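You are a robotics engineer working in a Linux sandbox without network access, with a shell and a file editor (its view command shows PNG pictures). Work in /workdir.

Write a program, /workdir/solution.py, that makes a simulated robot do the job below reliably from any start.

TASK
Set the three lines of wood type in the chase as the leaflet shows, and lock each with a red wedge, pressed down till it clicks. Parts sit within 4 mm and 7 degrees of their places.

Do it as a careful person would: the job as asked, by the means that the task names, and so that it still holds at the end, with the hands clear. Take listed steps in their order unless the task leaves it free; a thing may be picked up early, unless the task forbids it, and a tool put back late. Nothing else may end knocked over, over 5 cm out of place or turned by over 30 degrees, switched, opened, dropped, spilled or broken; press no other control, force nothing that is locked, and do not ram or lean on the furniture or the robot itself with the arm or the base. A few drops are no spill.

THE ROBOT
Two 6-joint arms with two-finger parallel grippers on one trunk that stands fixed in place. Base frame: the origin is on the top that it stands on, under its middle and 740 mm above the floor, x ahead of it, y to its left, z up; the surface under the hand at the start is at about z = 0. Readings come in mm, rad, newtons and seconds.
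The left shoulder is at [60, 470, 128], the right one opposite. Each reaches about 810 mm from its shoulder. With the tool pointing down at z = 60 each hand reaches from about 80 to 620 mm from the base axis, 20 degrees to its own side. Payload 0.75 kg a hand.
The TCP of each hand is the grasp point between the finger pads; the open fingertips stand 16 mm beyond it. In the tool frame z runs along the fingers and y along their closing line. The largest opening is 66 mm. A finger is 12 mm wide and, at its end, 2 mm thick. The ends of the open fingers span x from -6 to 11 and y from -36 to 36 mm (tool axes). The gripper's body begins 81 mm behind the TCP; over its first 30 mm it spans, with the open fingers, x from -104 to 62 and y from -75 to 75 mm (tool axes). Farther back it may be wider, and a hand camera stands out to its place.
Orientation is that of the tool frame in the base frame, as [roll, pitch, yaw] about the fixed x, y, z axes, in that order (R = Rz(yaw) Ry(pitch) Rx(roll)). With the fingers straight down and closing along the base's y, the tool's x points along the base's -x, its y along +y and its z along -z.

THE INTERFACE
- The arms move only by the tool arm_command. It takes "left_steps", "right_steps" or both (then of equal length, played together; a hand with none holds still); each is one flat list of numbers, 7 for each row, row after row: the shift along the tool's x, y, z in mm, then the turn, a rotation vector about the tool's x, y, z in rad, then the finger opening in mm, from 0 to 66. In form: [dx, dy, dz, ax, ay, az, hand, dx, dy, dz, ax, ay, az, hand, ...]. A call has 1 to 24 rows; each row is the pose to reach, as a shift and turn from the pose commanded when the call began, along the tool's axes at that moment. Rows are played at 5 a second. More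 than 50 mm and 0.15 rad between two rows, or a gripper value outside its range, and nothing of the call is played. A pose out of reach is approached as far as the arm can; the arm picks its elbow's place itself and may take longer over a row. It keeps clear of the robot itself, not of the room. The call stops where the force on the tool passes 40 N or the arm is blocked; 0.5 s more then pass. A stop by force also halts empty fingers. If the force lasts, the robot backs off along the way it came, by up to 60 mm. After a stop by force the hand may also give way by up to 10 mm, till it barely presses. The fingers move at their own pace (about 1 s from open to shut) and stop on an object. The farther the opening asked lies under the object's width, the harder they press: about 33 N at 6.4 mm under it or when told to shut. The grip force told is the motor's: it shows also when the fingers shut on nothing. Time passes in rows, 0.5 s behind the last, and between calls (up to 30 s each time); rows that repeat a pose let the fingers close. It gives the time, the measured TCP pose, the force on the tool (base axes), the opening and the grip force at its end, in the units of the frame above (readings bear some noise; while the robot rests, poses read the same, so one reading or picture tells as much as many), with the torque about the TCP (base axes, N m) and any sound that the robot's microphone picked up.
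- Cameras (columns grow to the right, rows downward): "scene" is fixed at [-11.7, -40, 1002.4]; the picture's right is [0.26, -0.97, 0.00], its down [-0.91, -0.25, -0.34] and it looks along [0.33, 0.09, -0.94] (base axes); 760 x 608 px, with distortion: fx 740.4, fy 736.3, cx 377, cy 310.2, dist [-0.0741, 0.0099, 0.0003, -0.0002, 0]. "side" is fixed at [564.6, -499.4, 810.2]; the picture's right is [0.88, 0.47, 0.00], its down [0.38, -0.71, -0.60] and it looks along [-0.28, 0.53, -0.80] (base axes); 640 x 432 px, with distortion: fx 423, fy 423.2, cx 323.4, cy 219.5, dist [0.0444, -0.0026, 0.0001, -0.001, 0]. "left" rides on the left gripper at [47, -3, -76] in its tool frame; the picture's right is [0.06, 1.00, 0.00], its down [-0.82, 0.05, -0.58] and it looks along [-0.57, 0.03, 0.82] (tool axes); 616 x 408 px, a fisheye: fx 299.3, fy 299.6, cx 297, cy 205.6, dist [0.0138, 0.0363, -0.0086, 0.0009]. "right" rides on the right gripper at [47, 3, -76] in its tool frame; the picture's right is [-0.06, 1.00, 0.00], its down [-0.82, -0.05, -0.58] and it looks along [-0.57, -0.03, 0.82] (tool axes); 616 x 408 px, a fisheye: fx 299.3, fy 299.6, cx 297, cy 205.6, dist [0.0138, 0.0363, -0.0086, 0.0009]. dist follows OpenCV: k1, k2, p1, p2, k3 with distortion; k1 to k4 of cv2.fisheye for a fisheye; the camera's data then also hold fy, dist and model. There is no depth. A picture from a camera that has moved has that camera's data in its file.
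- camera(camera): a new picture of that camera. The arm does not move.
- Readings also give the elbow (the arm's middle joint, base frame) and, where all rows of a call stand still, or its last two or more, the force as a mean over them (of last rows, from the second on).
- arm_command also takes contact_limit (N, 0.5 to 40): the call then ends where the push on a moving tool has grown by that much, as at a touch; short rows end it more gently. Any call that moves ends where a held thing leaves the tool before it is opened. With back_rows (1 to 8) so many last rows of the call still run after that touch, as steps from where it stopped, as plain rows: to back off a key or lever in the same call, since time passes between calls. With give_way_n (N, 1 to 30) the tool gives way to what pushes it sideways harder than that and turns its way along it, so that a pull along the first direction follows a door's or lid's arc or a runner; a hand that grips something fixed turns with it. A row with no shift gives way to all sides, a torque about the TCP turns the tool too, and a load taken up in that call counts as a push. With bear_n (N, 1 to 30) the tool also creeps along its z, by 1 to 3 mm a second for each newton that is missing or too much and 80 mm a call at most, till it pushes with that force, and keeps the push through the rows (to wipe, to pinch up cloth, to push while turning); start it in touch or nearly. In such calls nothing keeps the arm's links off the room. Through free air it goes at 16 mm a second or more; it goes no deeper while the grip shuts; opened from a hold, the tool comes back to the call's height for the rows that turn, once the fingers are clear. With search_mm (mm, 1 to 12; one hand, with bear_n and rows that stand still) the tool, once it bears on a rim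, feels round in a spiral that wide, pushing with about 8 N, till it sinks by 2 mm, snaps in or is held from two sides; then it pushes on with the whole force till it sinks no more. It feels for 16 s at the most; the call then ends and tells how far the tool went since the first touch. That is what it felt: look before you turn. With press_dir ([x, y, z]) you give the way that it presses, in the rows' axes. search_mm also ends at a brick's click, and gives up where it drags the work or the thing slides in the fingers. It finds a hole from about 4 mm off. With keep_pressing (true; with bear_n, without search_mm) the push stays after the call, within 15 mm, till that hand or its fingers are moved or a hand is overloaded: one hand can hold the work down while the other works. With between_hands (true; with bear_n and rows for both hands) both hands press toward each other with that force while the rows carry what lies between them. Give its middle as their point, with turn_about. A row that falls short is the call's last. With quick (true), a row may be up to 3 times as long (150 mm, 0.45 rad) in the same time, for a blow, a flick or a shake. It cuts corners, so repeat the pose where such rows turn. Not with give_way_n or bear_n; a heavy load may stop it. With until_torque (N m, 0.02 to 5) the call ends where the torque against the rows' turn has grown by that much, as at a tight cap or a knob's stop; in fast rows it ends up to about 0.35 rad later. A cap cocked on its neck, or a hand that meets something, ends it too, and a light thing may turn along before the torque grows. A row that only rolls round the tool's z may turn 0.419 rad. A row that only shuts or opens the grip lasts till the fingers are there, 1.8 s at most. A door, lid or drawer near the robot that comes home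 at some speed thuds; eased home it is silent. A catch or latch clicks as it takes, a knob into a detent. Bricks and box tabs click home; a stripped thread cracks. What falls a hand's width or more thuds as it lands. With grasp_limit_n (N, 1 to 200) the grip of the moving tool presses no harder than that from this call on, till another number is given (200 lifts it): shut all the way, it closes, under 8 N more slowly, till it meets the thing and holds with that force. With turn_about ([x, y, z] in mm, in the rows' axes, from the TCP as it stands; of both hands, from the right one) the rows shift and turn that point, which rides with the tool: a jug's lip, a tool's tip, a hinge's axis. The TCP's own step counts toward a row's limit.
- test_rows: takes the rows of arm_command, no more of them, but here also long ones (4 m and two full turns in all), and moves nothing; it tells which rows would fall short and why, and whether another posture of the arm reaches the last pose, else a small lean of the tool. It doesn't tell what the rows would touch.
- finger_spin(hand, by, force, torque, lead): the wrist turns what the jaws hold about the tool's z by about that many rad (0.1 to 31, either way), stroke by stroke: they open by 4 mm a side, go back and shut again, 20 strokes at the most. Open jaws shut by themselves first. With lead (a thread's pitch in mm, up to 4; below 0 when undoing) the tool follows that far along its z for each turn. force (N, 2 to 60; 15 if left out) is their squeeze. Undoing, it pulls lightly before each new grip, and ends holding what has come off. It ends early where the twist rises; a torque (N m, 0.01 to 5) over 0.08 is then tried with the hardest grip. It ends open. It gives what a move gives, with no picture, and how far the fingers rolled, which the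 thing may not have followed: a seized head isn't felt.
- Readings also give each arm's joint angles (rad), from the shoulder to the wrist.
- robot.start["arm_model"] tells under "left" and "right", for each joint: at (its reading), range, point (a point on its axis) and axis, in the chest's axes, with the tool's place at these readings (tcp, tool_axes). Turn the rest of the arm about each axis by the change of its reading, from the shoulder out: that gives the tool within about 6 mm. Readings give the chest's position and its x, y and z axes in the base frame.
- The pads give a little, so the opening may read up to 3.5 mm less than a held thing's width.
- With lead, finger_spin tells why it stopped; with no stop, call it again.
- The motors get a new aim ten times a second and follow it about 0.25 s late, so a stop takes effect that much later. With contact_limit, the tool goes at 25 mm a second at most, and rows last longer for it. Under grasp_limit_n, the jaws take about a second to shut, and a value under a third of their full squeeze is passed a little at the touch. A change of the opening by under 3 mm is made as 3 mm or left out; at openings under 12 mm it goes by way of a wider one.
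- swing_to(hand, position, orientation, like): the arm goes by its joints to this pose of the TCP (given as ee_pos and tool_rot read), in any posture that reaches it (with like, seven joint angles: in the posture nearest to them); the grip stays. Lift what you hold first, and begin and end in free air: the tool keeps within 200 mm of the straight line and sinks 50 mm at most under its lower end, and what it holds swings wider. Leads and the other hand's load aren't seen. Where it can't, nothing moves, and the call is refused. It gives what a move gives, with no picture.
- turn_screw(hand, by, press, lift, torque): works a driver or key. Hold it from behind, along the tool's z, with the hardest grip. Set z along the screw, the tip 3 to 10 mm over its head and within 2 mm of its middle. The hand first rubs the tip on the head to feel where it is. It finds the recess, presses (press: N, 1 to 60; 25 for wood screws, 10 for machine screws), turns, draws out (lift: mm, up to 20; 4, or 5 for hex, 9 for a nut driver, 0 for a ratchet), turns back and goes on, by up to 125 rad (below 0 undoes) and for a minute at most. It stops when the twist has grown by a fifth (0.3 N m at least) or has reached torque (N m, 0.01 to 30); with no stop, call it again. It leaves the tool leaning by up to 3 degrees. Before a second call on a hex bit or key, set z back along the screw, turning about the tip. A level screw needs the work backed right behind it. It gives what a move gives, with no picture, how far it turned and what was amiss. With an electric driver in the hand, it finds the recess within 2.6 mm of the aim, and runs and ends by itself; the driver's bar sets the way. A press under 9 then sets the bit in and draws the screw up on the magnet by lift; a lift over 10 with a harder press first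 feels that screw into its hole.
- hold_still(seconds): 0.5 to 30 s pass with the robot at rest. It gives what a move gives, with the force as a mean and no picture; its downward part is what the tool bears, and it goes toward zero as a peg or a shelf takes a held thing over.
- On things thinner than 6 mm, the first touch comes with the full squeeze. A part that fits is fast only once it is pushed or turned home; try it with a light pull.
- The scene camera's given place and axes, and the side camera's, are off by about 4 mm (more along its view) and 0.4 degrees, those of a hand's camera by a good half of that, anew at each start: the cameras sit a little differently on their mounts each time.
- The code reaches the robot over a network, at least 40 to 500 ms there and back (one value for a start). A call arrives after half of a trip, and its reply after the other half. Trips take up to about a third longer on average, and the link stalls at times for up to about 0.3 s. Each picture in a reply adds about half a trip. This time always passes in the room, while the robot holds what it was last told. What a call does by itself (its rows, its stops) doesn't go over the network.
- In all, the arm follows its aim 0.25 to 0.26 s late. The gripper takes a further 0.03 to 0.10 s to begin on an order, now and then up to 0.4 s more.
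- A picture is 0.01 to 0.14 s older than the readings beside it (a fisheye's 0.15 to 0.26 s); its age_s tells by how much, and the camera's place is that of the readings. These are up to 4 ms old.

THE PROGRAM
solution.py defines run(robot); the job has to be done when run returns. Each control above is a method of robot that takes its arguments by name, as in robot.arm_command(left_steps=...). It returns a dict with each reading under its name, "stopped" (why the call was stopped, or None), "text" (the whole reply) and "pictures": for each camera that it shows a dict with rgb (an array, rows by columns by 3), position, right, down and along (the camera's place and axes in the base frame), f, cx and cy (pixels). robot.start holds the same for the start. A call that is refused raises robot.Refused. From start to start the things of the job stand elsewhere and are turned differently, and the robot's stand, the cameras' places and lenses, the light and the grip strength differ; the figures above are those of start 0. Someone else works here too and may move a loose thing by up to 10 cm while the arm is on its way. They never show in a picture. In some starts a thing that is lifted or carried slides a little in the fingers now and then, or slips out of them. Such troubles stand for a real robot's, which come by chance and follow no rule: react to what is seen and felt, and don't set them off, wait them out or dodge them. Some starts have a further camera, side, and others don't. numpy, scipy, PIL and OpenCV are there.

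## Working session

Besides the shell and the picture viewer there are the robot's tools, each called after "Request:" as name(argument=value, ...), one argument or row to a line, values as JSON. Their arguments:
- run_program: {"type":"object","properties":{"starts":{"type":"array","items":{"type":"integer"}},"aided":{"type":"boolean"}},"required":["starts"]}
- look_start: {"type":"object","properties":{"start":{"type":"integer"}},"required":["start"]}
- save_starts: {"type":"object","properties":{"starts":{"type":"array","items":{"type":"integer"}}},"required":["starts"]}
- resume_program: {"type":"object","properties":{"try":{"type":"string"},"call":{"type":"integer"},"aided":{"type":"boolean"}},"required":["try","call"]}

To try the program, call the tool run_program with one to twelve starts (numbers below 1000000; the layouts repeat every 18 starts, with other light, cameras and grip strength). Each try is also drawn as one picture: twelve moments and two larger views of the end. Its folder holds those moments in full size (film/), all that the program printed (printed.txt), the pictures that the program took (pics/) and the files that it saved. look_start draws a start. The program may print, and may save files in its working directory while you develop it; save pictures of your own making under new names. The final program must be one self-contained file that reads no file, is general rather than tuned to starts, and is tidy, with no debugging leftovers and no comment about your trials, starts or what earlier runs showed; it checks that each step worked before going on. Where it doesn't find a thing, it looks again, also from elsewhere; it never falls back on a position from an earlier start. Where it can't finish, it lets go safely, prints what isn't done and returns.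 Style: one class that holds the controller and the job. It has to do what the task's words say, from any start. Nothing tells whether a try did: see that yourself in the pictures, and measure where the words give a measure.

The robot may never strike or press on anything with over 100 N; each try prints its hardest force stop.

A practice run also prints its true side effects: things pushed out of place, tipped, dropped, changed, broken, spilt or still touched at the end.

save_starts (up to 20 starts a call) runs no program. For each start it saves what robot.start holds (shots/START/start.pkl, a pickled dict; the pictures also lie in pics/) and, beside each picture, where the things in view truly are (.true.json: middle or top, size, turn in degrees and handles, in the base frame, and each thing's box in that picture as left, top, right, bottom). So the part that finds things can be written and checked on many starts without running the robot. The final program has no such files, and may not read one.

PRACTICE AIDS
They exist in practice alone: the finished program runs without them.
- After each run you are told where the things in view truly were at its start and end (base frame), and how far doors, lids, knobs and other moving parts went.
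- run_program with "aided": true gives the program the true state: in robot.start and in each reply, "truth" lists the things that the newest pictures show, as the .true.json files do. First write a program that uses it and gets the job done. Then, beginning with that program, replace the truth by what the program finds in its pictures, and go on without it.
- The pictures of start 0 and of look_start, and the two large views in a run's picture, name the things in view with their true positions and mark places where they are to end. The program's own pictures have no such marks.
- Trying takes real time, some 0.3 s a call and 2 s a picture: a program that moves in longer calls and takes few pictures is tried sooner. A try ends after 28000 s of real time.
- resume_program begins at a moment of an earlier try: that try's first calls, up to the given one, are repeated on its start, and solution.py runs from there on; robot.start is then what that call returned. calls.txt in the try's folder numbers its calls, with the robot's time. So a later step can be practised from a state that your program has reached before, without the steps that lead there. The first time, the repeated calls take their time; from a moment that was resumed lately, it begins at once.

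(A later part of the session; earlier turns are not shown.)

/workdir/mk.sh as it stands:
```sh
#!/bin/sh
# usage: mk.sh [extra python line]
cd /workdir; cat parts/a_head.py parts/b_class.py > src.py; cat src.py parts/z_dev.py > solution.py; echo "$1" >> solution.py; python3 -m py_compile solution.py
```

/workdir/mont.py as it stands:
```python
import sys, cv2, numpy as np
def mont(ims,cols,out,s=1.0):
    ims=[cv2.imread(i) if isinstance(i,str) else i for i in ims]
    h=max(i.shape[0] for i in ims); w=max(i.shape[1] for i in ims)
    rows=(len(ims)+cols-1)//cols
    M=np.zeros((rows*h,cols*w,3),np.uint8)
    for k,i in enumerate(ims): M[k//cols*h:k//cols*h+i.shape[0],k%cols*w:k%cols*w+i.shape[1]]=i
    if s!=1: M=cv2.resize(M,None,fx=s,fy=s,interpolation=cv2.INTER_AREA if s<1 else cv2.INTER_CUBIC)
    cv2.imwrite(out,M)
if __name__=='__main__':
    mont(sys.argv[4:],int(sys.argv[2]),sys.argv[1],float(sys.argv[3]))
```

```bash
cd /workdir; tail -c 200 parts/a_head.py | cat -A | tail -4; head -3 parts/b_class.py | cat -A; echo "" >> parts/a_head.py; ./mk.sh ""; cp src.py solution.py; sed -n 630,637p solution.py; python3 -m py_compile solution.py; md5sum solution.py; cp solution.py tmp/final_v8.py
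```

```text
).sum(2) + 30)$
    detail = abs(cv2.GaussianBlur(light, (0, 0), 0.7) - cv2.GaussianBlur(light, (0, 0), 3))$
    return y[0, np.convolve(np.minimum(detail, 0.1).mean(0), np.ones(205), "same").argmax()]$
$
class Typesetter:$
    """The controller and the job. A step that fails raises RuntimeError and is then planned anew."""$
    pixels = project(view, inv(view.stated), np.stack([LEAFLET_FOOT + 12 + LEAFLET_SLOPE * z, y, z], -1))
    light = np.log(sample(view.image, pixels).sum(2) + 30)
    detail = abs(cv2.GaussianBlur(light, (0, 0), 0.7) - cv2.GaussianBlur(light, (0, 0), 3))
    return y[0, np.convolve(np.minimum(detail, 0.1).mean(0), np.ones(205), "same").argmax()]


class Typesetter:
    """The controller and the job. A step that fails raises RuntimeError and is then planned anew."""
b2dd78f14aaaee5e1ea57939c94cb320  solution.py
```

Request:
run_program(
  starts=[168,169,170,171,172,173,174,175,176,177,178,179],
)

```text
start 168: the program ran to its end; ended at 1108 s after 569 calls; force stops 0; side effects: none; picture: runs/026_start168/film.png
truly, at the start (base frame, mm): type chase middle [261.0, 68.0, 7.0], turned 179.0 degrees; letter t block middle [434.0, -207.0, 18.0], turned -40.0 degrees; letter e block middle [437.0, 379.0, 18.0], turned -90.0 degrees; letter a block middle [298.0, -186.0, 18.0], turned -129.0 degrees; letter r block middle [345.0, 389.0, 18.0], turned 74.0 degrees; leaf ornament middle [288.0, 379.0, 18.0], turned -5.0 degrees; flower ornament middle [329.0, -252.0, 18.0], turned 112.0 degrees; letter g block middle [332.0, 267.0, 18.0], turned 142.0 degrees; letter l block middle [281.0, 265.0, 18.0], turned -90.0 degrees; letter u block middle [463.0, -141.0, 18.0], turned -160.0 degrees; letter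 e block middle [415.0, -154.0, 18.0], turned -122.0 degrees; letter c block middle [364.0, -328.0, 18.0], turned 99.0 degrees; letter r block middle [256.0, -138.0, 18.0], turned -161.0 degrees; letter e block middle [363.0, 211.0, 18.0], turned -99.0 degrees; letter a block middle [431.0, 267.0, 18.0], turned -99.0 degrees; letter t block middle [283.0, 200.0, 18.0], turned -148.0 degrees
truly, at the end (base frame, mm): type chase middle [261.0, 68.0, 7.0], turned 179.0 degrees; letter t block middle [196.0, 20.0, 17.0], turned 179.0 degrees; letter e block middle [242.0, 118.0, 17.0], turned 179.0 degrees; letter a block middle [240.0, 18.0, 17.0], turned 179.0 degrees; letter r block middle [220.0, 118.0, 17.0], turned 179.0 degrees; leaf ornament middle [295.0, 18.0, 17.0], turned 179.0 degrees; flower ornament middle [208.0, 69.0, 17.0], turned 179.0 degrees; letter g block middle [241.0, 69.0, 17.0], turned 179.0 degrees; letter l block middle [263.0, 68.0, 17.0], turned 179.0 degrees; letter u block middle [285.0, 68.0, 17.0], turned 179.0 degrees; letter e block middle [218.0, 19.0, 17.0], turned 179.0 degrees; letter c block middle [198.0, 118.0, 17.0], turned 179.0 degrees; letter r block middle [262.0, 18.0, 17.0], turned 179.0 degrees; letter e block middle [308.0, 67.0, 17.0], turned 179.0 degrees; letter a block middle [264.0, 118.0, 17.0], turned 179.0 degrees; letter t block middle [286.0, 117.0, 17.0], turned 179.0 degrees

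start 169: the program ran to its end; ended at 1086 s after 541 calls; force stops 0; side effects: none; picture: runs/026_start169/film.png
truly, at the start (base frame, mm): type chase middle [328.0, -42.0, 7.0], turned -87.0 degrees; letter t block middle [261.0, -435.0, 18.0], turned -135.0 degrees; letter e block middle [391.0, 161.0, 18.0], turned 127.0 degrees; letter a block middle [374.0, -303.0, 18.0], turned 165.0 degrees; letter r block middle [343.0, 298.0, 18.0], turned -62.0 degrees; leaf ornament middle [367.0, 94.0, 18.0], turned 172.0 degrees; flower ornament middle [367.0, -384.0, 18.0], turned -75.0 degrees; letter g block middle [452.0, 242.0, 18.0], turned 57.0 degrees; letter l block middle [305.0, 89.0, 18.0], turned 103.0 degrees; letter u block middle [440.0, -278.0, 18.0], turned 134.0 degrees; letter e block middle [439.0, -330.0, 18.0], turned 2.0 degrees; letter c block middle [436.0, -411.0, 18.0], turned -82.0 degrees; letter r block middle [259.0, -259.0, 18.0], turned 46.0 degrees; letter e block middle [277.0, 129.0, 18.0], turned -84.0 degrees; letter a block middle [456.0, 160.0, 18.0], turned -100.0 degrees; letter t block middle [327.0, 169.0, 18.0], turned 76.0 degrees
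truly, at the end (base frame, mm): type chase middle [401.0, -82.0, 7.0], turned -86.0 degrees; letter t block middle [455.0, -143.0, 17.0], turned -86.0 degrees; letter e block middle [349.0, -39.0, 17.0], turned -86.0 degrees; letter a block middle [451.0, -99.0, 17.0], turned -86.0 degrees; letter r block middle [355.0, -128.0, 17.0], turned -86.0 degrees; leaf ornament middle [448.0, -44.0, 17.0], turned -86.0 degrees; flower ornament middle [405.0, -135.0, 17.0], turned 94.0 degrees; letter g block middle [403.0, -102.0, 17.0], turned -86.0 degrees; letter l block middle [400.0, -80.0, 17.0], turned -86.0 degrees; letter u block middle [399.0, -58.0, 17.0], turned -86.0 degrees; letter e block middle [397.0, -36.0, 17.0], turned -86.0 degrees; letter c block middle [357.0, -149.0, 17.0], turned -86.0 degrees; letter r block middle [450.0, -77.0, 17.0], turned -86.0 degrees; letter e block middle [353.0, -106.0, 17.0], turned -86.0 degrees; letter a block middle [351.0, -84.0, 17.0], turned -86.0 degrees; letter t block middle [350.0, -62.0, 17.0], turned -86.0 degrees

start 170: the program ran to its end; ended at 1149 s after 496 calls; force stops 0; side effects: none; picture: runs/026_start170/film.png
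truly, at the start (base frame, mm): type chase middle [260.0, 36.0, 7.0], turned 79.0 degrees; letter t block middle [286.0, -136.0, 18.0], turned 114.0 degrees; letter e block middle [279.0, 229.0, 18.0], turned -123.0 degrees; letter a block middle [363.0, -194.0, 18.0], turned -98.0 degrees; letter r block middle [355.0, 389.0, 18.0], turned -80.0 degrees; leaf ornament middle [279.0, 386.0, 18.0], turned -4.0 degrees; flower ornament middle [454.0, -307.0, 18.0], turned 12.0 degrees; letter g block middle [397.0, 324.0, 18.0], turned 2.0 degrees; letter l block middle [453.0, 403.0, 18.0], turned 145.0 degrees; letter u block middle [433.0, -139.0, 18.0], turned -94.0 degrees; letter e block middle [372.0, -238.0, 18.0], turned -141.0 degrees; letter c block middle [293.0, -286.0, 18.0], turned -159.0 degrees; letter r block middle [259.0, -205.0, 18.0], turned -133.0 degrees; letter e block middle [350.0, 201.0, 18.0], turned 83.0 degrees; letter a block middle [439.0, 278.0, 18.0], turned -166.0 degrees; letter t block middle [351.0, 274.0, 18.0], turned -87.0 degrees
truly, at the end (base frame, mm): type chase middle [260.0, 36.0, 7.0], turned 79.0 degrees; letter t block middle [304.0, 3.0, 17.0], turned 79.0 degrees; letter e block middle [312.0, 46.0, 17.0], turned 79.0 degrees; letter a block middle [308.0, 25.0, 17.0], turned 79.0 degrees; letter r block middle [211.0, 44.0, 17.0], turned 79.0 degrees; leaf ornament middle [205.0, 11.0, 17.0], turned 79.0 degrees; flower ornament middle [270.0, 88.0, 17.0], turned 79.0 degrees; letter g block middle [264.0, 56.0, 17.0], turned 79.0 degrees; letter l block middle [259.0, 34.0, 17.0], turned 79.0 degrees; letter u block middle [255.0, 13.0, 17.0], turned 79.0 degrees; letter e block middle [300.0, -19.0, 17.0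], turned 79.0 degrees; letter c block middle [321.0, 90.0, 17.0], turned 79.0 degrees; letter r block middle [316.0, 68.0, 17.0], turned 79.0 degrees; letter e block middle [219.0, 87.0, 17.0], turned 79.0 degrees; letter a block middle [215.0, 66.0, 17.0], turned 79.0 degrees; letter t block middle [224.0, 109.0, 17.0], turned 79.0 degrees

start 171: the program ran to its end; ended at 989 s after 488 calls; force stops 0; side effects: none; picture: runs/026_start171/film.png
truly, at the start (base frame, mm): type chase middle [289.0, 42.0, 7.0], turned -178.0 degrees; letter t block middle [426.0, -193.0, 18.0], turned 47.0 degrees; letter e block middle [437.0, 379.0, 18.0], turned -90.0 degrees; letter a block middle [462.0, -299.0, 18.0], turned -57.0 degrees; letter r block middle [342.0, 397.0, 18.0], turned -148.0 degrees; leaf ornament middle [288.0, 379.0, 18.0], turned -5.0 degrees; flower ornament middle [304.0, -320.0, 18.0], turned -100.0 degrees; letter g block middle [431.0, 325.0, 18.0], turned -92.0 degrees; letter l block middle [281.0, 265.0, 18.0], turned -90.0 degrees; letter u block middle [433.0, -139.0, 18.0], turned -93.0 degrees; letter e block middle [278.0, -143.0, 18.0], turned -95.0 degrees; letter c block middle [296.0, -250.0, 18.0], turned -173.0 degrees; letter r block middle [378.0, -188.0, 18.0], turned 75.0 degrees; letter e block middle [338.0, 221.0, 18.0], turned 47.0 degrees; letter a block middle [431.0, 267.0, 18.0], turned -99.0 degrees; letter t block middle [310.0, 317.0, 18.0], turned 25.0 degrees
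truly, at the end (base frame, mm): type chase middle [289.0, 42.0, 7.0], turned -178.0 degrees; letter t block middle [227.0, -10.0, 17.0], turned -178.0 degrees; letter e block middle [336.0, 45.0, 17.0], turned -178.0 degrees; letter a block middle [271.0, -8.0, 17.0], turned -178.0 degrees; letter r block middle [246.0, 91.0, 17.0], turned -178.0 degrees; leaf ornament middle [327.0, -5.0, 17.0], turned -178.0 degrees; flower ornament middle [237.0, 41.0, 17.0], turned 2.0 degrees; letter g block middle [270.0, 42.0, 17.0], turned -178.0 degrees; letter l block middle [292.0, 42.0, 17.0], turned -178.0 degrees; letter u block middle [314.0, 44.0, 17.0], turned -178.0 degrees; letter e block middle [249.0, -9.0, 17.0], turned -178.0 degrees; letter c block middle [224.0, 89.0, 17.0], turned -178.0 degrees; letter r block middle [293.0, -7.0, 17.0], turned -178.0 degrees; letter e block middle [268.0, 91.0, 17.0], turned -178.0 degrees; letter a block middle [290.0, 92.0, 17.0], turned -178.0 degrees; letter t block middle [312.0, 93.0, 17.0], turned -178.0 degrees

start 172: the program ran to its end; ended at 1105 s after 533 calls; force stops 0; side effects: none; picture: runs/026_start172/film.png
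truly, at the start (base frame, mm): type chase middle [372.0, 27.0, 7.0], turned -1.0 degrees; letter t block middle [409.0, -150.0, 18.0], turned -158.0 degrees; letter e block middle [461.0, 396.0, 18.0], turned 148.0 degrees; letter a block middle [504.0, -364.0, 12.0], turned 56.0 degrees; letter r block middle [364.0, 381.0, 18.0], turned -82.0 degrees; leaf ornament middle [288.0, 380.0, 18.0], turned -5.0 degrees; flower ornament middle [266.0, -310.0, 18.0], turned 32.0 degrees; letter g block middle [451.0, 337.0, 18.0], turned -64.0 degrees; letter l block middle [465.0, 213.0, 18.0], turned -26.0 degrees; letter u block middle [267.0, -189.0, 18.0], turned 47.0 degrees; letter e block middle [370.0, -193.0, 18.0], turned 91.0 degrees; letter c block middle [408.0, -314.0, 18.0], turned 178.0 degrees; letter r block middle [283.0, -248.0, 18.0], turned -178.0 degrees; letter e block middle [276.0, 191.0, 18.0], turned -82.0 degrees; letter a block middle [431.0, 267.0, 18.0], turned -99.0 degrees; letter t block middle [356.0, 266.0, 18.0], turned -89.0 degrees
truly, at the end (base frame, mm): type chase middle [375.0, 29.0, 7.0], turned 1.0 degrees; letter t block middle [351.0, -20.0, 17.0], turned 1.0 degrees; letter e block middle [416.0, 78.0, 17.0], turned 1.0 degrees; letter a block middle [373.0, -20.0, 17.0], turned 1.0 degrees; letter r block middle [372.0, 78.0, 17.0], turned 1.0 degrees; leaf ornament middle [339.0, 77.0, 17.0], turned 1.0 degrees; flower ornament middle [428.0, 30.0, 17.0], turned -179.0 degrees; letter g block middle [395.0, 30.0, 17.0], turned 1.0 degrees; letter l block middle [373.0, 29.0, 17.0], turned 1.0 degrees; letter u block middle [351.0, 29.0, 17.0], turned 1.0 degrees; letter e block middle [395.0, -20.0, 17.0], turned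 1.0 degrees; letter c block middle [439.0, -19.0, 17.0], turned 1.0 degrees; letter r block middle [417.0, -19.0, 17.0], turned 1.0 degrees; letter e block middle [329.0, 28.0, 17.0], turned 1.0 degrees; letter a block middle [394.0, 78.0, 17.0], turned 1.0 degrees; letter t block middle [438.0, 79.0, 17.0], turned 1.0 degrees

start 173: the program ran to its end; ended at 1054 s after 544 calls; force stops 0; side effects: none; picture: runs/026_start173/film.png
truly, at the start (base frame, mm): type chase middle [367.0, -6.0, 7.0], turned -85.0 degrees; letter t block middle [459.0, -263.0, 18.0], turned 8.0 degrees; letter e block middle [304.0, 283.0, 18.0], turned -113.0 degrees; letter a block middle [355.0, -366.0, 18.0], turned 70.0 degrees; letter r block middle [364.0, 331.0, 18.0], turned -82.0 degrees; leaf ornament middle [288.0, 330.0, 18.0], turned -5.0 degrees; flower ornament middle [320.0, -302.0, 18.0], turned -151.0 degrees; letter g block middle [460.0, 267.0, 18.0], turned -154.0 degrees; letter l block middle [281.0, 215.0, 18.0], turned -90.0 degrees; letter u block middle [407.0, -184.0, 18.0], turned 49.0 degrees; letter e block middle [256.0, -346.0, 18.0], turned 150.0 degrees; letter c block middle [301.0, -371.0, 18.0], turned -149.0 degrees; letter r block middle [377.0, -286.0, 18.0], turned -13.0 degrees; letter e block middle [298.0, 173.0, 18.0], turned -23.0 degrees; letter a block middle [407.0, 232.0, 18.0], turned 71.0 degrees; letter t block middle [353.0, 186.0, 18.0], turned 174.0 degrees
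truly, at the end (base frame, mm): type chase middle [367.0, -6.0, 7.0], turned -85.0 degrees; letter t block middle [422.0, -66.0, 17.0], turned -85.0 degrees; letter e block middle [314.0, 36.0, 17.0], turned -85.0 degrees; letter a block middle [418.0, -22.0, 17.0], turned -85.0 degrees; letter r block middle [416.0, 0.0, 17.0], turned -85.0 degrees; leaf ornament middle [413.0, 33.0, 17.0], turned -85.0 degrees; flower ornament middle [372.0, -59.0, 17.0], turned -85.0 degrees; letter g block middle [369.0, -26.0, 17.0], turned -85.0 degrees; letter l block middle [367.0, -4.0, 17.0], turned -85.0 degrees; letter u block middle [365.0, 18.0, 17.0], turned -85.0 degrees; letter e block middle [319.0, -31.0, 17.0], turned -85.0 degrees; letter c block middle [323.0, -74.0, 17.0], turned -85.0 degrees; letter r block middle [320.0, -53.0, 17.0], turned -85.0 degrees; letter e block middle [363.0, 40.0, 17.0], turned -84.0 degrees; letter a block middle [318.0, -9.0, 17.0], turned -85.0 degrees; letter t block middle [316.0, 13.0, 17.0], turned -85.0 degrees

start 174: the program ran to its end; ended at 1244 s after 598 calls; force stops 0; side effects: none; picture: runs/026_start174/film.png
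truly, at the start (base frame, mm): type chase middle [351.0, 47.0, 7.0], turned 85.0 degrees; letter t block middle [462.0, -209.0, 18.0], turned -84.0 degrees; letter e block middle [332.0, 282.0, 18.0], turned 100.0 degrees; letter a block middle [294.0, -180.0, 18.0], turned -12.0 degrees; letter r block middle [364.0, 381.0, 18.0], turned -82.0 degrees; leaf ornament middle [288.0, 380.0, 18.0], turned -5.0 degrees; flower ornament middle [407.0, -204.0, 18.0], turned -25.0 degrees; letter g block middle [375.0, 255.0, 18.0], turned 5.0 degrees; letter l block middle [281.0, 265.0, 18.0], turned -90.0 degrees; letter u block middle [341.0, -201.0, 18.0], turned 109.0 degrees; letter e block middle [265.0, -128.0, 18.0], turned 57.0 degrees; letter c block middle [450.0, -318.0, 18.0], turned -161.0 degrees; letter r block middle [289.0, -241.0, 18.0], turned 11.0 degrees; letter e block middle [434.0, 319.0, 18.0], turned 41.0 degrees; letter a block middle [434.0, 240.0, 18.0], turned -71.0 degrees; letter t block middle [305.0, 204.0, 18.0], turned 118.0 degrees
truly, at the end (base frame, mm): type chase middle [351.0, 47.0, 7.0], turned 85.0 degrees; letter t block middle [399.0, 19.0, 17.0], turned 85.0 degrees; letter e block middle [305.0, 93.0, 17.0], turned 85.0 degrees; letter a block middle [401.0, 41.0, 17.0], turned 85.0 degrees; letter r block middle [302.0, 49.0, 17.0], turned 85.0 degrees; leaf ornament middle [299.0, 16.0, 17.0], turned 85.0 degrees; flower ornament middle [356.0, 100.0, 17.0], turned 85.0 degrees; letter g block middle [352.0, 67.0, 17.0], turned 85.0 degrees; letter l block middle [350.0, 45.0, 17.0], turned 85.0 degrees; letter u block middle [349.0, 23.0, 17.0], turned 85.0 degrees; letter e block middle [396.0, -3.0, 17.0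], turned 85.0 degrees; letter c block middle [406.0, 107.0, 17.0], turned 85.0 degrees; letter r block middle [404.0, 85.0, 17.0], turned 85.0 degrees; letter e block middle [347.0, 1.0, 17.0], turned 85.0 degrees; letter a block middle [303.0, 71.0, 17.0], turned 85.0 degrees; letter t block middle [307.0, 115.0, 17.0], turned 85.0 degrees

start 175: the program ran to its end; ended at 1101 s after 507 calls; force stops 0; side effects: none; picture: runs/026_start175/film.png
truly, at the start (base frame, mm): type chase middle [306.0, 34.0, 7.0], turned 54.0 degrees; letter t block middle [434.0, -198.0, 18.0], turned -97.0 degrees; letter e block middle [414.0, 398.0, 18.0], turned 85.0 degrees; letter a block middle [363.0, -194.0, 18.0], turned -98.0 degrees; letter r block middle [464.0, 188.0, 18.0], turned 87.0 degrees; leaf ornament middle [288.0, 379.0, 18.0], turned -5.0 degrees; flower ornament middle [347.0, -282.0, 18.0], turned -132.0 degrees; letter g block middle [431.0, 325.0, 18.0], turned -92.0 degrees; letter l block middle [324.0, 248.0, 18.0], turned 36.0 degrees; letter u block middle [318.0, -200.0, 18.0], turned -14.0 degrees; letter e block middle [432.0, -242.0, 18.0], turned 179.0 degrees; letter c block middle [434.0, -309.0, 18.0], turned -84.0 degrees; letter r block middle [283.0, -252.0, 18.0], turned -62.0 degrees; letter e block middle [285.0, 314.0, 18.0], turned 163.0 degrees; letter a block middle [378.0, 204.0, 18.0], turned -176.0 degrees; letter t block middle [386.0, 278.0, 18.0], turned 82.0 degrees
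truly, at the end (base frame, mm): type chase middle [306.0, 34.0, 7.0], turned 54.0 degrees; letter t block middle [332.0, -15.0, 17.0], turned 54.0 degrees; letter e block middle [291.0, 97.0, 17.0], turned 54.0 degrees; letter a block middle [345.0, 3.0, 17.0], turned 54.0 degrees; letter r block middle [265.0, 62.0, 17.0], turned 54.0 degrees; leaf ornament middle [246.0, 35.0, 17.0], turned 54.0 degrees; flower ornament middle [337.0, 77.0, 17.0], turned -126.0 degrees; letter g block middle [318.0, 50.0, 17.0], turned 54.0 degrees; letter l block middle [305.0, 32.0, 17.0], turned 54.0 degrees; letter u block middle [291.0, 15.0, 17.0], turned 54.0 degrees; letter e block middle [279.0, -3.0, 17.0], turned 54.0 degrees; letter c block middle [383.0, 57.0, 17.0], turned 54.0 degrees; letter r block middle [371.0, 39.0, 17.0], turned 54.0 degrees; letter e block middle [358.0, 21.0, 17.0], turned 54.0 degrees; letter a block middle [278.0, 79.0, 17.0], turned 54.0 degrees; letter t block middle [304.0, 115.0, 17.0], turned 54.0 degrees

start 176: the program ran to its end; ended at 1169 s after 524 calls; force stops 0; side effects: none; picture: runs/026_start176/film.png
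truly, at the start (base frame, mm): type chase middle [338.0, -63.0, 7.0], turned 70.0 degrees; letter t block middle [299.0, -352.0, 18.0], turned 124.0 degrees; letter e block middle [457.0, 286.0, 18.0], turned 78.0 degrees; letter a block middle [395.0, -293.0, 18.0], turned 157.0 degrees; letter r block middle [364.0, 281.0, 18.0], turned -82.0 degrees; leaf ornament middle [288.0, 280.0, 18.0], turned -5.0 degrees; flower ornament middle [359.0, -355.0, 18.0], turned 9.0 degrees; letter g block middle [329.0, 143.0, 18.0], turned 34.0 degrees; letter l block middle [440.0, 220.0, 18.0], turned 151.0 degrees; letter u block middle [433.0, -239.0, 18.0], turned -93.0 degrees; letter e block middle [456.0, -299.0, 18.0], turned 44.0 degrees; letter c block middle [258.0, -417.0, 18.0], turned -2.0 degrees; letter r block middle [258.0, -224.0, 18.0], turned 162.0 degrees; letter e block middle [277.0, 91.0, 18.0], turned 82.0 degrees; letter a block middle [423.0, 123.0, 18.0], turned 104.0 degrees; letter t block middle [334.0, 93.0, 18.0], turned 23.0 degrees
truly, at the end (base frame, mm): type chase middle [338.0, -62.0, 7.0], turned 70.0 degrees; letter t block middle [377.0, -102.0, 17.0], turned 70.0 degrees; letter e block middle [306.0, -6.0, 17.0], turned 70.0 degrees; letter a block middle [299.0, -27.0, 17.0], turned 70.0 degrees; letter r block middle [399.0, -39.0, 17.0], turned 70.0 degrees; leaf ornament middle [279.0, -79.0, 17.0], turned 71.0 degrees; flower ornament middle [356.0, -13.0, 17.0], turned 70.0 degrees; letter g block middle [344.0, -44.0, 17.0], turned 70.0 degrees; letter l block middle [337.0, -64.0, 17.0], turned 70.0 degrees; letter u block middle [331.0, -86.0, 17.0], turned 70.0 degrees; letter e block middle [392.0, -60.0,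 17.0], turned 70.0 degrees; letter c block middle [407.0, -19.0, 17.0], turned 70.0 degrees; letter r block middle [291.0, -48.0, 17.0], turned 70.0 degrees; letter e block middle [369.0, -122.0, 17.0], turned 70.0 degrees; letter a block middle [384.0, -81.0, 17.0], turned 70.0 degrees; letter t block middle [313.0, 15.0, 17.0], turned 70.0 degrees

start 177: the program ran to its end; ended at 1072 s after 499 calls; force stops 0; side effects: none; picture: runs/026_start177/film.png
truly, at the start (base frame, mm): type chase middle [297.0, 42.0, 7.0], turned -162.0 degrees; letter t block middle [418.0, -181.0, 18.0], turned 68.0 degrees; letter e block middle [409.0, 333.0, 18.0], turned -31.0 degrees; letter a block middle [363.0, -194.0, 18.0], turned -98.0 degrees; letter r block middle [345.0, 395.0, 18.0], turned 2.0 degrees; leaf ornament middle [288.0, 379.0, 18.0], turned -5.0 degrees; flower ornament middle [359.0, -256.0, 18.0], turned 9.0 degrees; letter g block middle [303.0, 219.0, 18.0], turned -135.0 degrees; letter l block middle [281.0, 265.0, 18.0], turned -90.0 degrees; letter u block middle [452.0, -124.0, 18.0], turned -165.0 degrees; letter e block middle [454.0, -265.0, 18.0], turned -73.0 degrees; letter c block middle [408.0, -289.0, 18.0], turned 4.0 degrees; letter r block middle [258.0, -276.0, 18.0], turned 66.0 degrees; letter e block middle [350.0, 210.0, 18.0], turned -86.0 degrees; letter a block middle [454.0, 250.0, 18.0], turned 108.0 degrees; letter t block middle [332.0, 266.0, 18.0], turned 107.0 degrees
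truly, at the end (base frame, mm): type chase middle [297.0, 42.0, 7.0], turned -162.0 degrees; letter t block middle [251.0, -24.0, 17.0], turned -162.0 degrees; letter e block middle [263.0, 84.0, 17.0], turned -162.0 degrees; letter a block middle [293.0, -11.0, 17.0], turned -162.0 degrees; letter r block middle [242.0, 77.0, 17.0], turned -162.0 degrees; leaf ornament middle [346.0, 6.0, 17.0], turned -162.0 degrees; flower ornament middle [247.0, 26.0, 17.0], turned 18.0 degrees; letter g block middle [278.0, 37.0, 17.0], turned -162.0 degrees; letter l block middle [299.0, 44.0, 17.0], turned -162.0 degrees; letter u block middle [320.0, 49.0, 17.0], turned -162.0 degrees; letter e block middle [326.0, 103.0, 17.0], turned -162.0 degrees; letter c block middle [221.0, 71.0, 17.0], turned -162.0 degrees; letter r block middle [314.0, -4.0, 17.0], turned -162.0 degrees; letter e block middle [341.0, 57.0, 17.0], turned -162.0 degrees; letter a block middle [284.0, 90.0, 17.0], turned -162.0 degrees; letter t block middle [305.0, 97.0, 17.0], turned -163.0 degrees

start 178: the program ran to its end; ended at 1143 s after 522 calls; force stops 0; side effects: none; picture: runs/026_start178/film.png
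truly, at the start (base frame, mm): type chase middle [263.0, 36.0, 7.0], turned -78.0 degrees; letter t block middle [359.0, -316.0, 18.0], turned 69.0 degrees; letter e block middle [374.0, 267.0, 18.0], turned -88.0 degrees; letter a block middle [292.0, -302.0, 18.0], turned 76.0 degrees; letter r block middle [499.0, 325.0, 12.0], turned 178.0 degrees; leaf ornament middle [288.0, 380.0, 18.0], turned -5.0 degrees; flower ornament middle [359.0, -255.0, 18.0], turned 9.0 degrees; letter g block middle [368.0, 360.0, 18.0], turned 88.0 degrees; letter l block middle [290.0, 285.0, 18.0], turned 95.0 degrees; letter u block middle [409.0, -126.0, 18.0], turned 133.0 degrees; letter e block middle [368.0, -204.0, 18.0], turned 146.0 degrees; letter c block middle [301.0, -230.0, 18.0], turned -6.0 degrees; letter r block middle [267.0, -168.0, 18.0], turned 12.0 degrees; letter e block middle [363.0, 211.0, 18.0], turned -99.0 degrees; letter a block middle [431.0, 267.0, 18.0], turned -99.0 degrees; letter t block middle [317.0, 206.0, 18.0], turned 91.0 degrees
truly, at the end (base frame, mm): type chase middle [263.0, 36.0, 7.0], turned -78.0 degrees; letter t block middle [324.0, -17.0, 17.0], turned -78.0 degrees; letter e block middle [205.0, 71.0, 17.0], turned -78.0 degrees; letter a block middle [214.0, 28.0, 17.0], turned -78.0 degrees; letter r block middle [223.0, -15.0, 17.0], turned -78.0 degrees; leaf ornament middle [304.0, 81.0, 17.0], turned -78.0 degrees; flower ornament middle [273.0, -16.0, 17.0], turned -78.0 degrees; letter g block middle [267.0, 17.0, 17.0], turned -78.0 degrees; letter l block middle [262.0, 38.0, 17.0], turned -78.0 degrees; letter u block middle [257.0, 60.0, 17.0], turned -78.0 degrees; letter e block middle [320.0, 5.0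, 17.0], turned -78.0 degrees; letter c block middle [228.0, -37.0, 17.0], turned -78.0 degrees; letter r block middle [311.0, 48.0, 17.0], turned -78.0 degrees; letter e block middle [254.0, 81.0, 17.0], turned -78.0 degrees; letter a block middle [316.0, 27.0, 17.0], turned -78.0 degrees; letter t block middle [210.0, 49.0, 17.0], turned -78.0 degrees

start 179: the program ran to its end; ended at 1162 s after 548 calls; force stops 0; side effects: none; picture: runs/026_start179/film.png
truly, at the start (base frame, mm): type chase middle [307.0, 43.0, 7.0], turned 171.0 degrees; letter t block middle [458.0, -201.0, 18.0], turned 152.0 degrees; letter e block middle [460.0, 398.0, 18.0], turned 22.0 degrees; letter a block middle [284.0, -215.0, 18.0], turned 50.0 degrees; letter r block middle [305.0, 215.0, 18.0], turned 111.0 degrees; leaf ornament middle [288.0, 380.0, 18.0], turned -5.0 degrees; flower ornament middle [357.0, -243.0, 18.0], turned 109.0 degrees; letter g block middle [343.0, 367.0, 18.0], turned -96.0 degrees; letter l block middle [281.0, 265.0, 18.0], turned -90.0 degrees; letter u block middle [433.0, -139.0, 18.0], turned -93.0 degrees; letter e block middle [447.0, -306.0, 18.0], turned -97.0 degrees; letter c block middle [383.0, -320.0, 18.0], turned 162.0 degrees; letter r block middle [271.0, -166.0, 18.0], turned 171.0 degrees; letter e block middle [347.0, 265.0, 18.0], turned -111.0 degrees; letter a block middle [427.0, 277.0, 18.0], turned -69.0 degrees; letter t block middle [328.0, 431.0, 12.0], turned -90.0 degrees
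truly, at the end (base frame, mm): type chase middle [308.0, 42.0, 7.0], turned 171.0 degrees; letter t block middle [236.0, 3.0, 17.0], turned 171.0 degrees; letter e block middle [296.0, 95.0, 17.0], turned 171.0 degrees; letter a block middle [280.0, -3.0, 17.0], turned 171.0 degrees; letter r block middle [274.0, 98.0, 17.0], turned 171.0 degrees; leaf ornament middle [335.0, -12.0, 17.0], turned 171.0 degrees; flower ornament middle [255.0, 50.0, 17.0], turned -9.0 degrees; letter g block middle [288.0, 45.0, 17.0], turned 171.0 degrees; letter l block middle [310.0, 42.0, 17.0], turned 171.0 degrees; letter u block middle [332.0, 39.0, 17.0], turned 171.0 degrees; letter e block middle [361.0, 84.0, 17.0], turned 172.0 degrees; letter c block middle [252.0, 101.0, 17.0], turned 171.0 degrees; letter r block middle [302.0, -6.0, 17.0], turned 171.0 degrees; letter e block middle [353.0, 35.0, 17.0], turned 171.0 degrees; letter a block middle [317.0, 91.0, 17.0], turned 171.0 degrees; letter t block middle [339.0, 88.0, 17.0], turned 171.0 degrees
```

```bash
cd /workdir; for d in runs/026_*; do echo "$d: $(wc -c < $d/printed.txt) bytes printed; snaps: $(grep -c -i -E 'snap|click' $d/calls.txt)"; done; ls runs/026_start169 runs/026_start169/film; head -5 runs/026_start169/calls.txt; cat ends.py; python3 ends.py 026
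```

```text
runs/026_start168: 0 bytes printed; snaps: 0
runs/026_start169: 0 bytes printed; snaps: 0
runs/026_start170: 0 bytes printed; snaps: 0
runs/026_start171: 0 bytes printed; snaps: 0
runs/026_start172: 0 bytes printed; snaps: 0
runs/026_start173: 0 bytes printed; snaps: 0
runs/026_start174: 0 bytes printed; snaps: 0
runs/026_start175: 0 bytes printed; snaps: 0
runs/026_start176: 0 bytes printed; snaps: 0
runs/026_start177: 0 bytes printed; snaps: 0
runs/026_start178: 0 bytes printed; snaps: 0
runs/026_start179: 0 bytes printed; snaps: 0
runs/026_start169:
calls.txt
film
film.png
pics
printed.txt
solution.py

runs/026_start169/film:
00_0s.png
01_36s.png
02_64s.png
03_120s.png
04_167s.png
05_262s.png
06_366s.png
07_536s.png
08_631s.png
09_783s.png
10_921s.png
11_1086s.png
1 3.8 s arm_command
2 8.2 s arm_command
3 8.3 s camera
4 8.5 s camera
5 8.8 s camera
"""python3 ends.py PREFIX: the chase in the last film frame of each run"""
import sys,glob,cv2,numpy as np
from mont import mont
ims=[]
for d in sorted(glob.glob(f'runs/{sys.argv[1]}*')):
    fs=sorted(glob.glob(d+'/film/*.png')); a,b=cv2.imread(fs[-1]),cv2.imread(fs[2]); f=a.astype(np.float32)
    dark=(f.max(2)<70).astype(np.float32); wood=((f[...,2]>1.12*f[...,1])&(f[...,2]>1.4*f[...,0])&(f[...,2]>90)).astype(np.float32)
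    g=cv2.cvtColor(a,6).astype(np.float32); tex=abs(g-cv2.GaussianBlur(g,(0,0),2)); ch=cv2.GaussianBlur(abs(f-cv2.imread(fs[0])).max(2),(0,0),14)
    s=cv2.GaussianBlur(tex*cv2.dilate(wood,np.ones((3,3))),(0,0),18)*ch; y,x=np.unravel_index(s.argmax(),s.shape); r=a.shape[1]//9
    im=cv2.resize(cv2.getRectSubPix(a,(2*r,2*r),(float(x),float(y))),(300,300),interpolation=cv2.INTER_CUBIC)
    cv2.putText(im,d.split('start')[-1],(5,20),0,.7,(0,255,255),2); ims.append(im)
mont(ims,4 if len(ims)<9 else 5 if len(ims)<11 else 6,'tmp/a.png')
```

View /workdir/tmp/a.png

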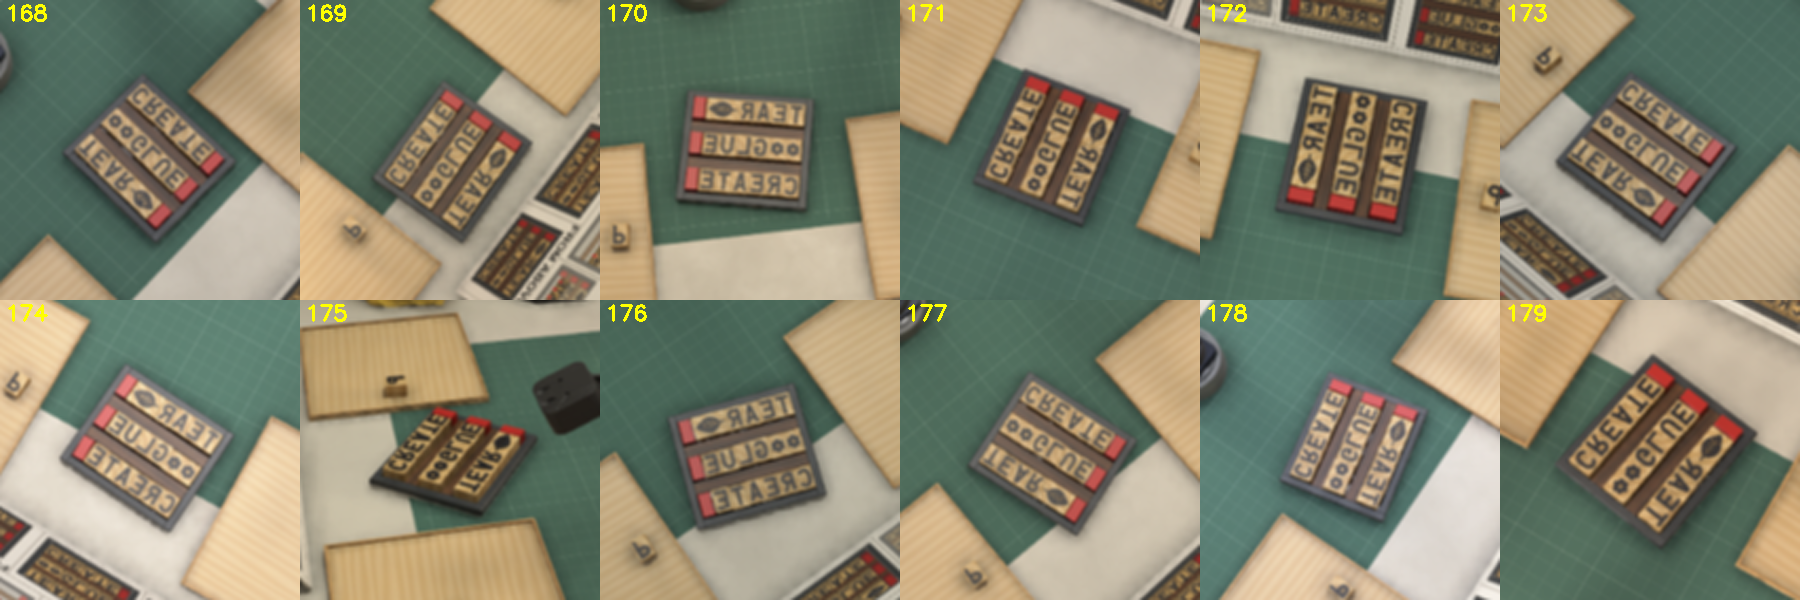

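View /workdir/runs/026_start169/film.png

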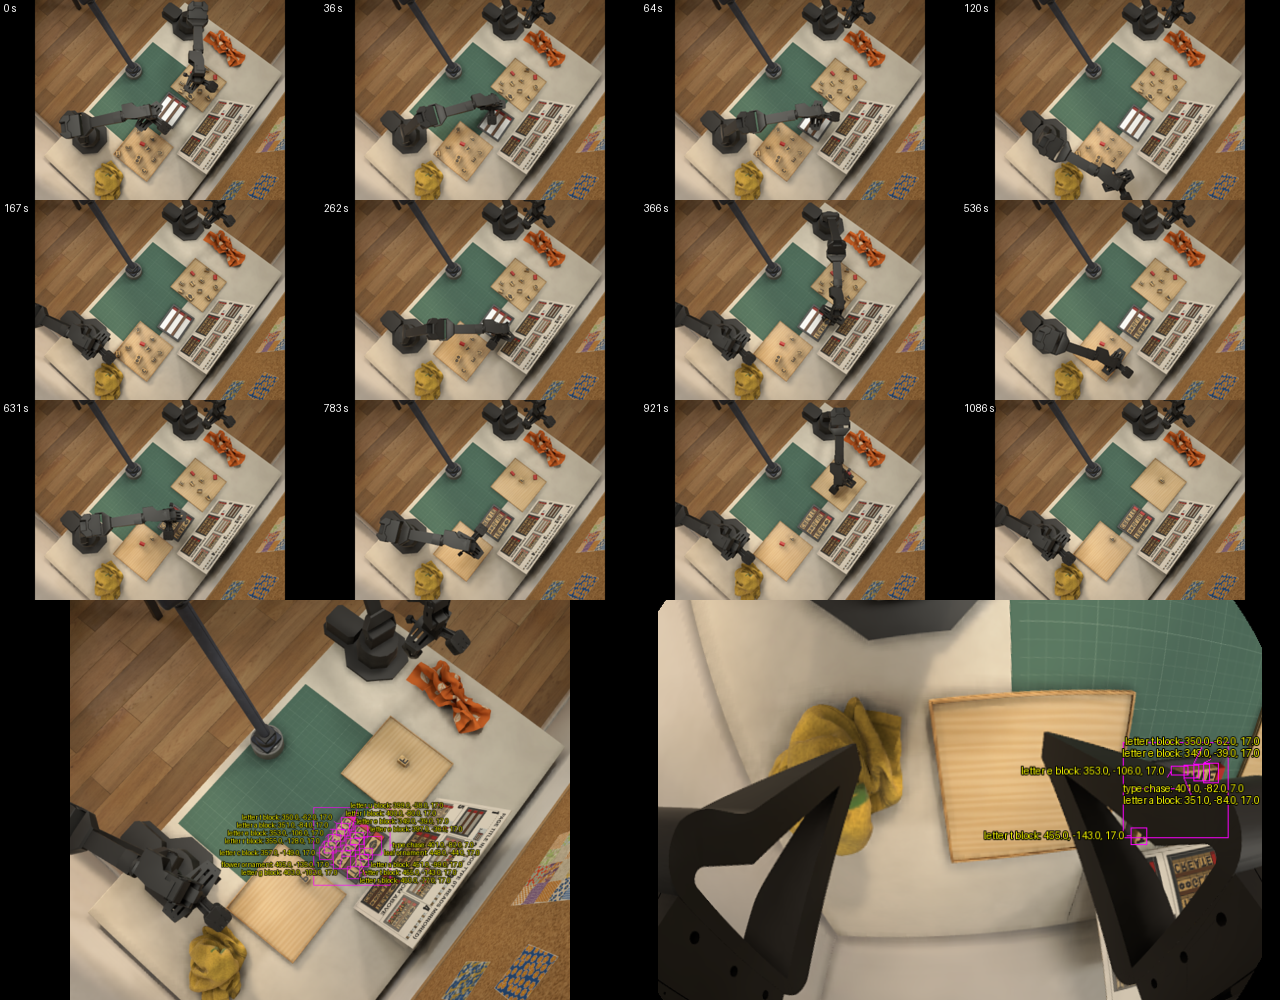

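```bash
cd /workdir; ls runs/026_start169/pics | grep png | head -60 | tr '\n' ' '; echo; head -70 runs/026_start169/calls.txt | tr '\n' ';'; cat pc.py
```

```text
000_left.png 000_right.png 000_scene.png 000_side.png 004_scene.png 005_scene.png 006_scene.png 007_right.png 010_right.png 012_right.png 015_right.png 019_right.png 022_right.png 026_right.png 030_right.png 033_scene.png 034_scene.png 035_right.png 037_right.png 040_right.png 043_right.png 047_right.png 051_right.png 055_scene.png 057_right.png 060_right.png 062_right.png 065_right.png 067_right.png 070_right.png 072_right.png 075_right.png 077_right.png 080_right.png 082_scene.png 083_left.png 086_left.png 089_left.png 092_left.png 096_scene.png 098_left.png 101_left.png 103_left.png 106_left.png 108_left.png 110_left.png 113_left.png 115_left.png 117_left.png 120_left.png 123_right.png 129_right.png 131_right.png 139_right.png 143_right.png 149_right.png 151_right.png 158_right.png 162_right.png 168_right.png 
1 3.8 s arm_command;2 8.2 s arm_command;3 8.3 s camera;4 8.5 s camera;5 8.8 s camera;6 9.0 s camera;7 13.9 s arm_command;8 14.0 s camera;9 18.5 s arm_command;10 18.6 s camera;11 23.6 s arm_command;12 23.7 s camera;13 27.8 s arm_command;14 31.4 s arm_command;15 31.4 s camera;16 36.4 s arm_command;17 36.5 s camera;18 41.5 s arm_command;19 46.1 s arm_command;20 46.2 s camera;21 50.0 s arm_command;22 53.4 s arm_command;23 53.5 s camera;24 58.5 s arm_command;25 58.6 s camera;26 58.8 s camera;27 59.0 s camera;28 63.7 s arm_command;29 63.8 s camera;30 67.8 s arm_command;31 67.9 s camera;32 73.0 s arm_command;33 73.0 s camera;34 77.1 s arm_command;35 80.7 s arm_command;36 80.8 s camera;37 84.1 s arm_command;38 87.1 s arm_command;39 87.2 s camera;40 90.6 s arm_command;41 93.4 s arm_command;42 93.5 s camera;43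 98.2 s arm_command;44 98.3 s camera;45 102.2 s arm_command;46 102.3 s camera;47 106.7 s arm_command;48 106.8 s camera;49 111.8 s arm_command;50 111.9 s camera;51 115.8 s arm_command;52 115.9 s camera;53 120.1 s arm_command;54 120.2 s camera;55 124.8 s arm_command;56 124.9 s camera;57 128.9 s arm_command;58 129.0 s camera;59 133.2 s arm_command;60 133.3 s camera;61 137.0 s arm_command;62 137.1 s camera;63 140.6 s arm_command;64 140.7 s camera;65 140.9 s camera;66 144.2 s arm_command;67 147.4 s arm_command;68 147.5 s camera;69 152.4 s arm_command;70 152.5 s camera;"""python3 pc.py RUN ids: small crops of the program's pictures"""
import sys,cv2,glob
from mont import mont
from replay import picfiles
F=picfiles(glob.glob(f'runs/{sys.argv[1]}*')[0]); ims=[]
for i in sys.argv[2:]:
    i=min(F,key=lambda k:abs(k-int(i))); im=cv2.imread(F[i])[:260,70:540].copy(); cv2.putText(im,'%d'%i,(5,20),0,.7,(0,255,255),2); ims.append(im)
mont(ims,2 if len(ims)<5 else 3,'tmp/a.png')
```

```bash
cd /workdir; cat > tmp/meas026.py <<'EOF'
import numpy as np
K="T E A R leaf flower G L U E C R E A T".split()
D={168:"261 68 179|196 20 179|242 118 179|240 18 179|220 118 179|295 18 179|208 69 179|241 69 179|263 68 179|285 68 179|218 19 179|198 118 179|262 18 179|308 67 179|264 118 179|286 117 179",
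169:"401 -82 -86|455 -143 -86|349 -39 -86|451 -99 -86|355 -128 -86|448 -44 -86|405 -135 94|403 -102 -86|400 -80 -86|399 -58 -86|397 -36 -86|357 -149 -86|450 -77 -86|353 -106 -86|351 -84 -86|350 -62 -86",
170:"260 36 79|304 3 79|312 46 79|308 25 79|211 44 79|205 11 79|270 88 79|264 56 79|259 34 79|255 13 79|300 -19 79|321 90 79|316 68 79|219 87 79|215 66 79|224 109 79",
171:"289 42 -178|227 -10 -178|336 45 -178|271 -8 -178|246 91 -178|327 -5 -178|237 41 2|270 42 -178|292 42 -178|314 44 -178|249 -9 -178|224 89 -178|293 -7 -178|268 91 -178|290 92 -178|312 93 -178",
172:"375 29 1|351 -20 1|416 78 1|373 -20 1|372 78 1|339 77 1|428 30 -179|395 30 1|373 29 1|351 29 1|395 -20 1|439 -19 1|417 -19 1|329 28 1|394 78 1|438 79 1",
173:"367 -6 -85|422 -66 -85|314 36 -85|418 -22 -85|416 0 -85|413 33 -85|372 -59 -85|369 -26 -85|367 -4 -85|365 18 -85|319 -31 -85|323 -74 -85|320 -53 -85|363 40 -84|318 -9 -85|316 13 -85",
174:"351 47 85|399 19 85|305 93 85|401 41 85|302 49 85|299 16 85|356 100 85|352 67 85|350 45 85|349 23 85|396 -3 85|406 107 85|404 85 85|347 1 85|303 71 85|307 115 85",
175:"306 34 54|332 -15 54|291 97 54|345 3 54|265 62 54|246 35 54|337 77 -126|318 50 54|305 32 54|291 15 54|279 -3 54|383 57 54|371 39 54|358 21 54|278 79 54|304 115 54",
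176:"338 -62 70|377 -102 70|306 -6 70|299 -27 70|399 -39 70|279 -79 71|356 -13 70|344 -44 70|337 -64 70|331 -86 70|392 -60 70|407 -19 70|291 -48 70|369 -122 70|384 -81 70|313 15 70",
177:"297 42 -162|251 -24 -162|263 84 -162|293 -11 -162|242 77 -162|346 6 -162|247 26 18|278 37 -162|299 44 -162|320 49 -162|326 103 -162|221 71 -162|314 -4 -162|341 57 -162|284 90 -162|305 97 -163",
178:"263 36 -78|324 -17 -78|205 71 -78|214 28 -78|223 -15 -78|304 81 -78|273 -16 -78|267 17 -78|262 38 -78|257 60 -78|320 5 -78|228 -37 -78|311 48 -78|254 81 -78|316 27 -78|210 49 -78",
179:"308 42 171|236 3 171|296 95 171|280 -3 171|274 98 171|335 -12 171|255 50 -9|288 45 171|310 42 171|332 39 171|361 84 172|252 101 171|302 -6 171|353 35 171|317 91 171|339 88 171"}
L=(("T","E","A","R","leaf"),("flower","G","L","U","E"),("C","R","E","A","T","E"))
S=[]
for n,l in enumerate(L):
    e=75.08
    for k in l:
        w=22 if len(k)==1 else 44; S.append((k,e-w/2,49.3*(1-n))); e-=w
for s,t in D.items():
    r=np.array([[float(v) for v in p.split()] for p in t.split('|')]); c=r[0]; a=np.radians(c[2])
    R=np.array([[np.cos(a),np.sin(a)],[-np.sin(a),np.cos(a)]]); wd=wa=0; used=set()
    for k,p in zip(K,r[1:]):
        q=R@(p[:2]-c[:2]); d,i=min((np.hypot(q[0]-x,q[1]-y),i) for i,(kk,x,y) in enumerate(S) if kk==k); used.add(i)
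        m=180 if k=='flower' else 360; wd=max(wd,d); wa=max(wa,abs((p[2]-c[2]+m/2)%m-m/2))
    print(s,'worst %.1f mm %.0f deg'%(wd,wa),len(used),'slots')
EOF
python3 tmp/meas026.py; cmp solution.py runs/026_start179/solution.py && echo same
```

```text
168 worst 1.1 mm 0 deg 15 slots
169 worst 0.9 mm 0 deg 15 slots
170 worst 1.0 mm 0 deg 15 slots
171 worst 1.8 mm 0 deg 15 slots
172 worst 1.2 mm 0 deg 15 slots
173 worst 1.7 mm 1 deg 15 slots
174 worst 1.1 mm 0 deg 15 slots
175 worst 1.0 mm 0 deg 15 slots
176 worst 1.9 mm 1 deg 15 slots
177 worst 1.9 mm 1 deg 15 slots
178 worst 1.2 mm 0 deg 15 slots
179 worst 1.2 mm 1 deg 15 slots
same
```

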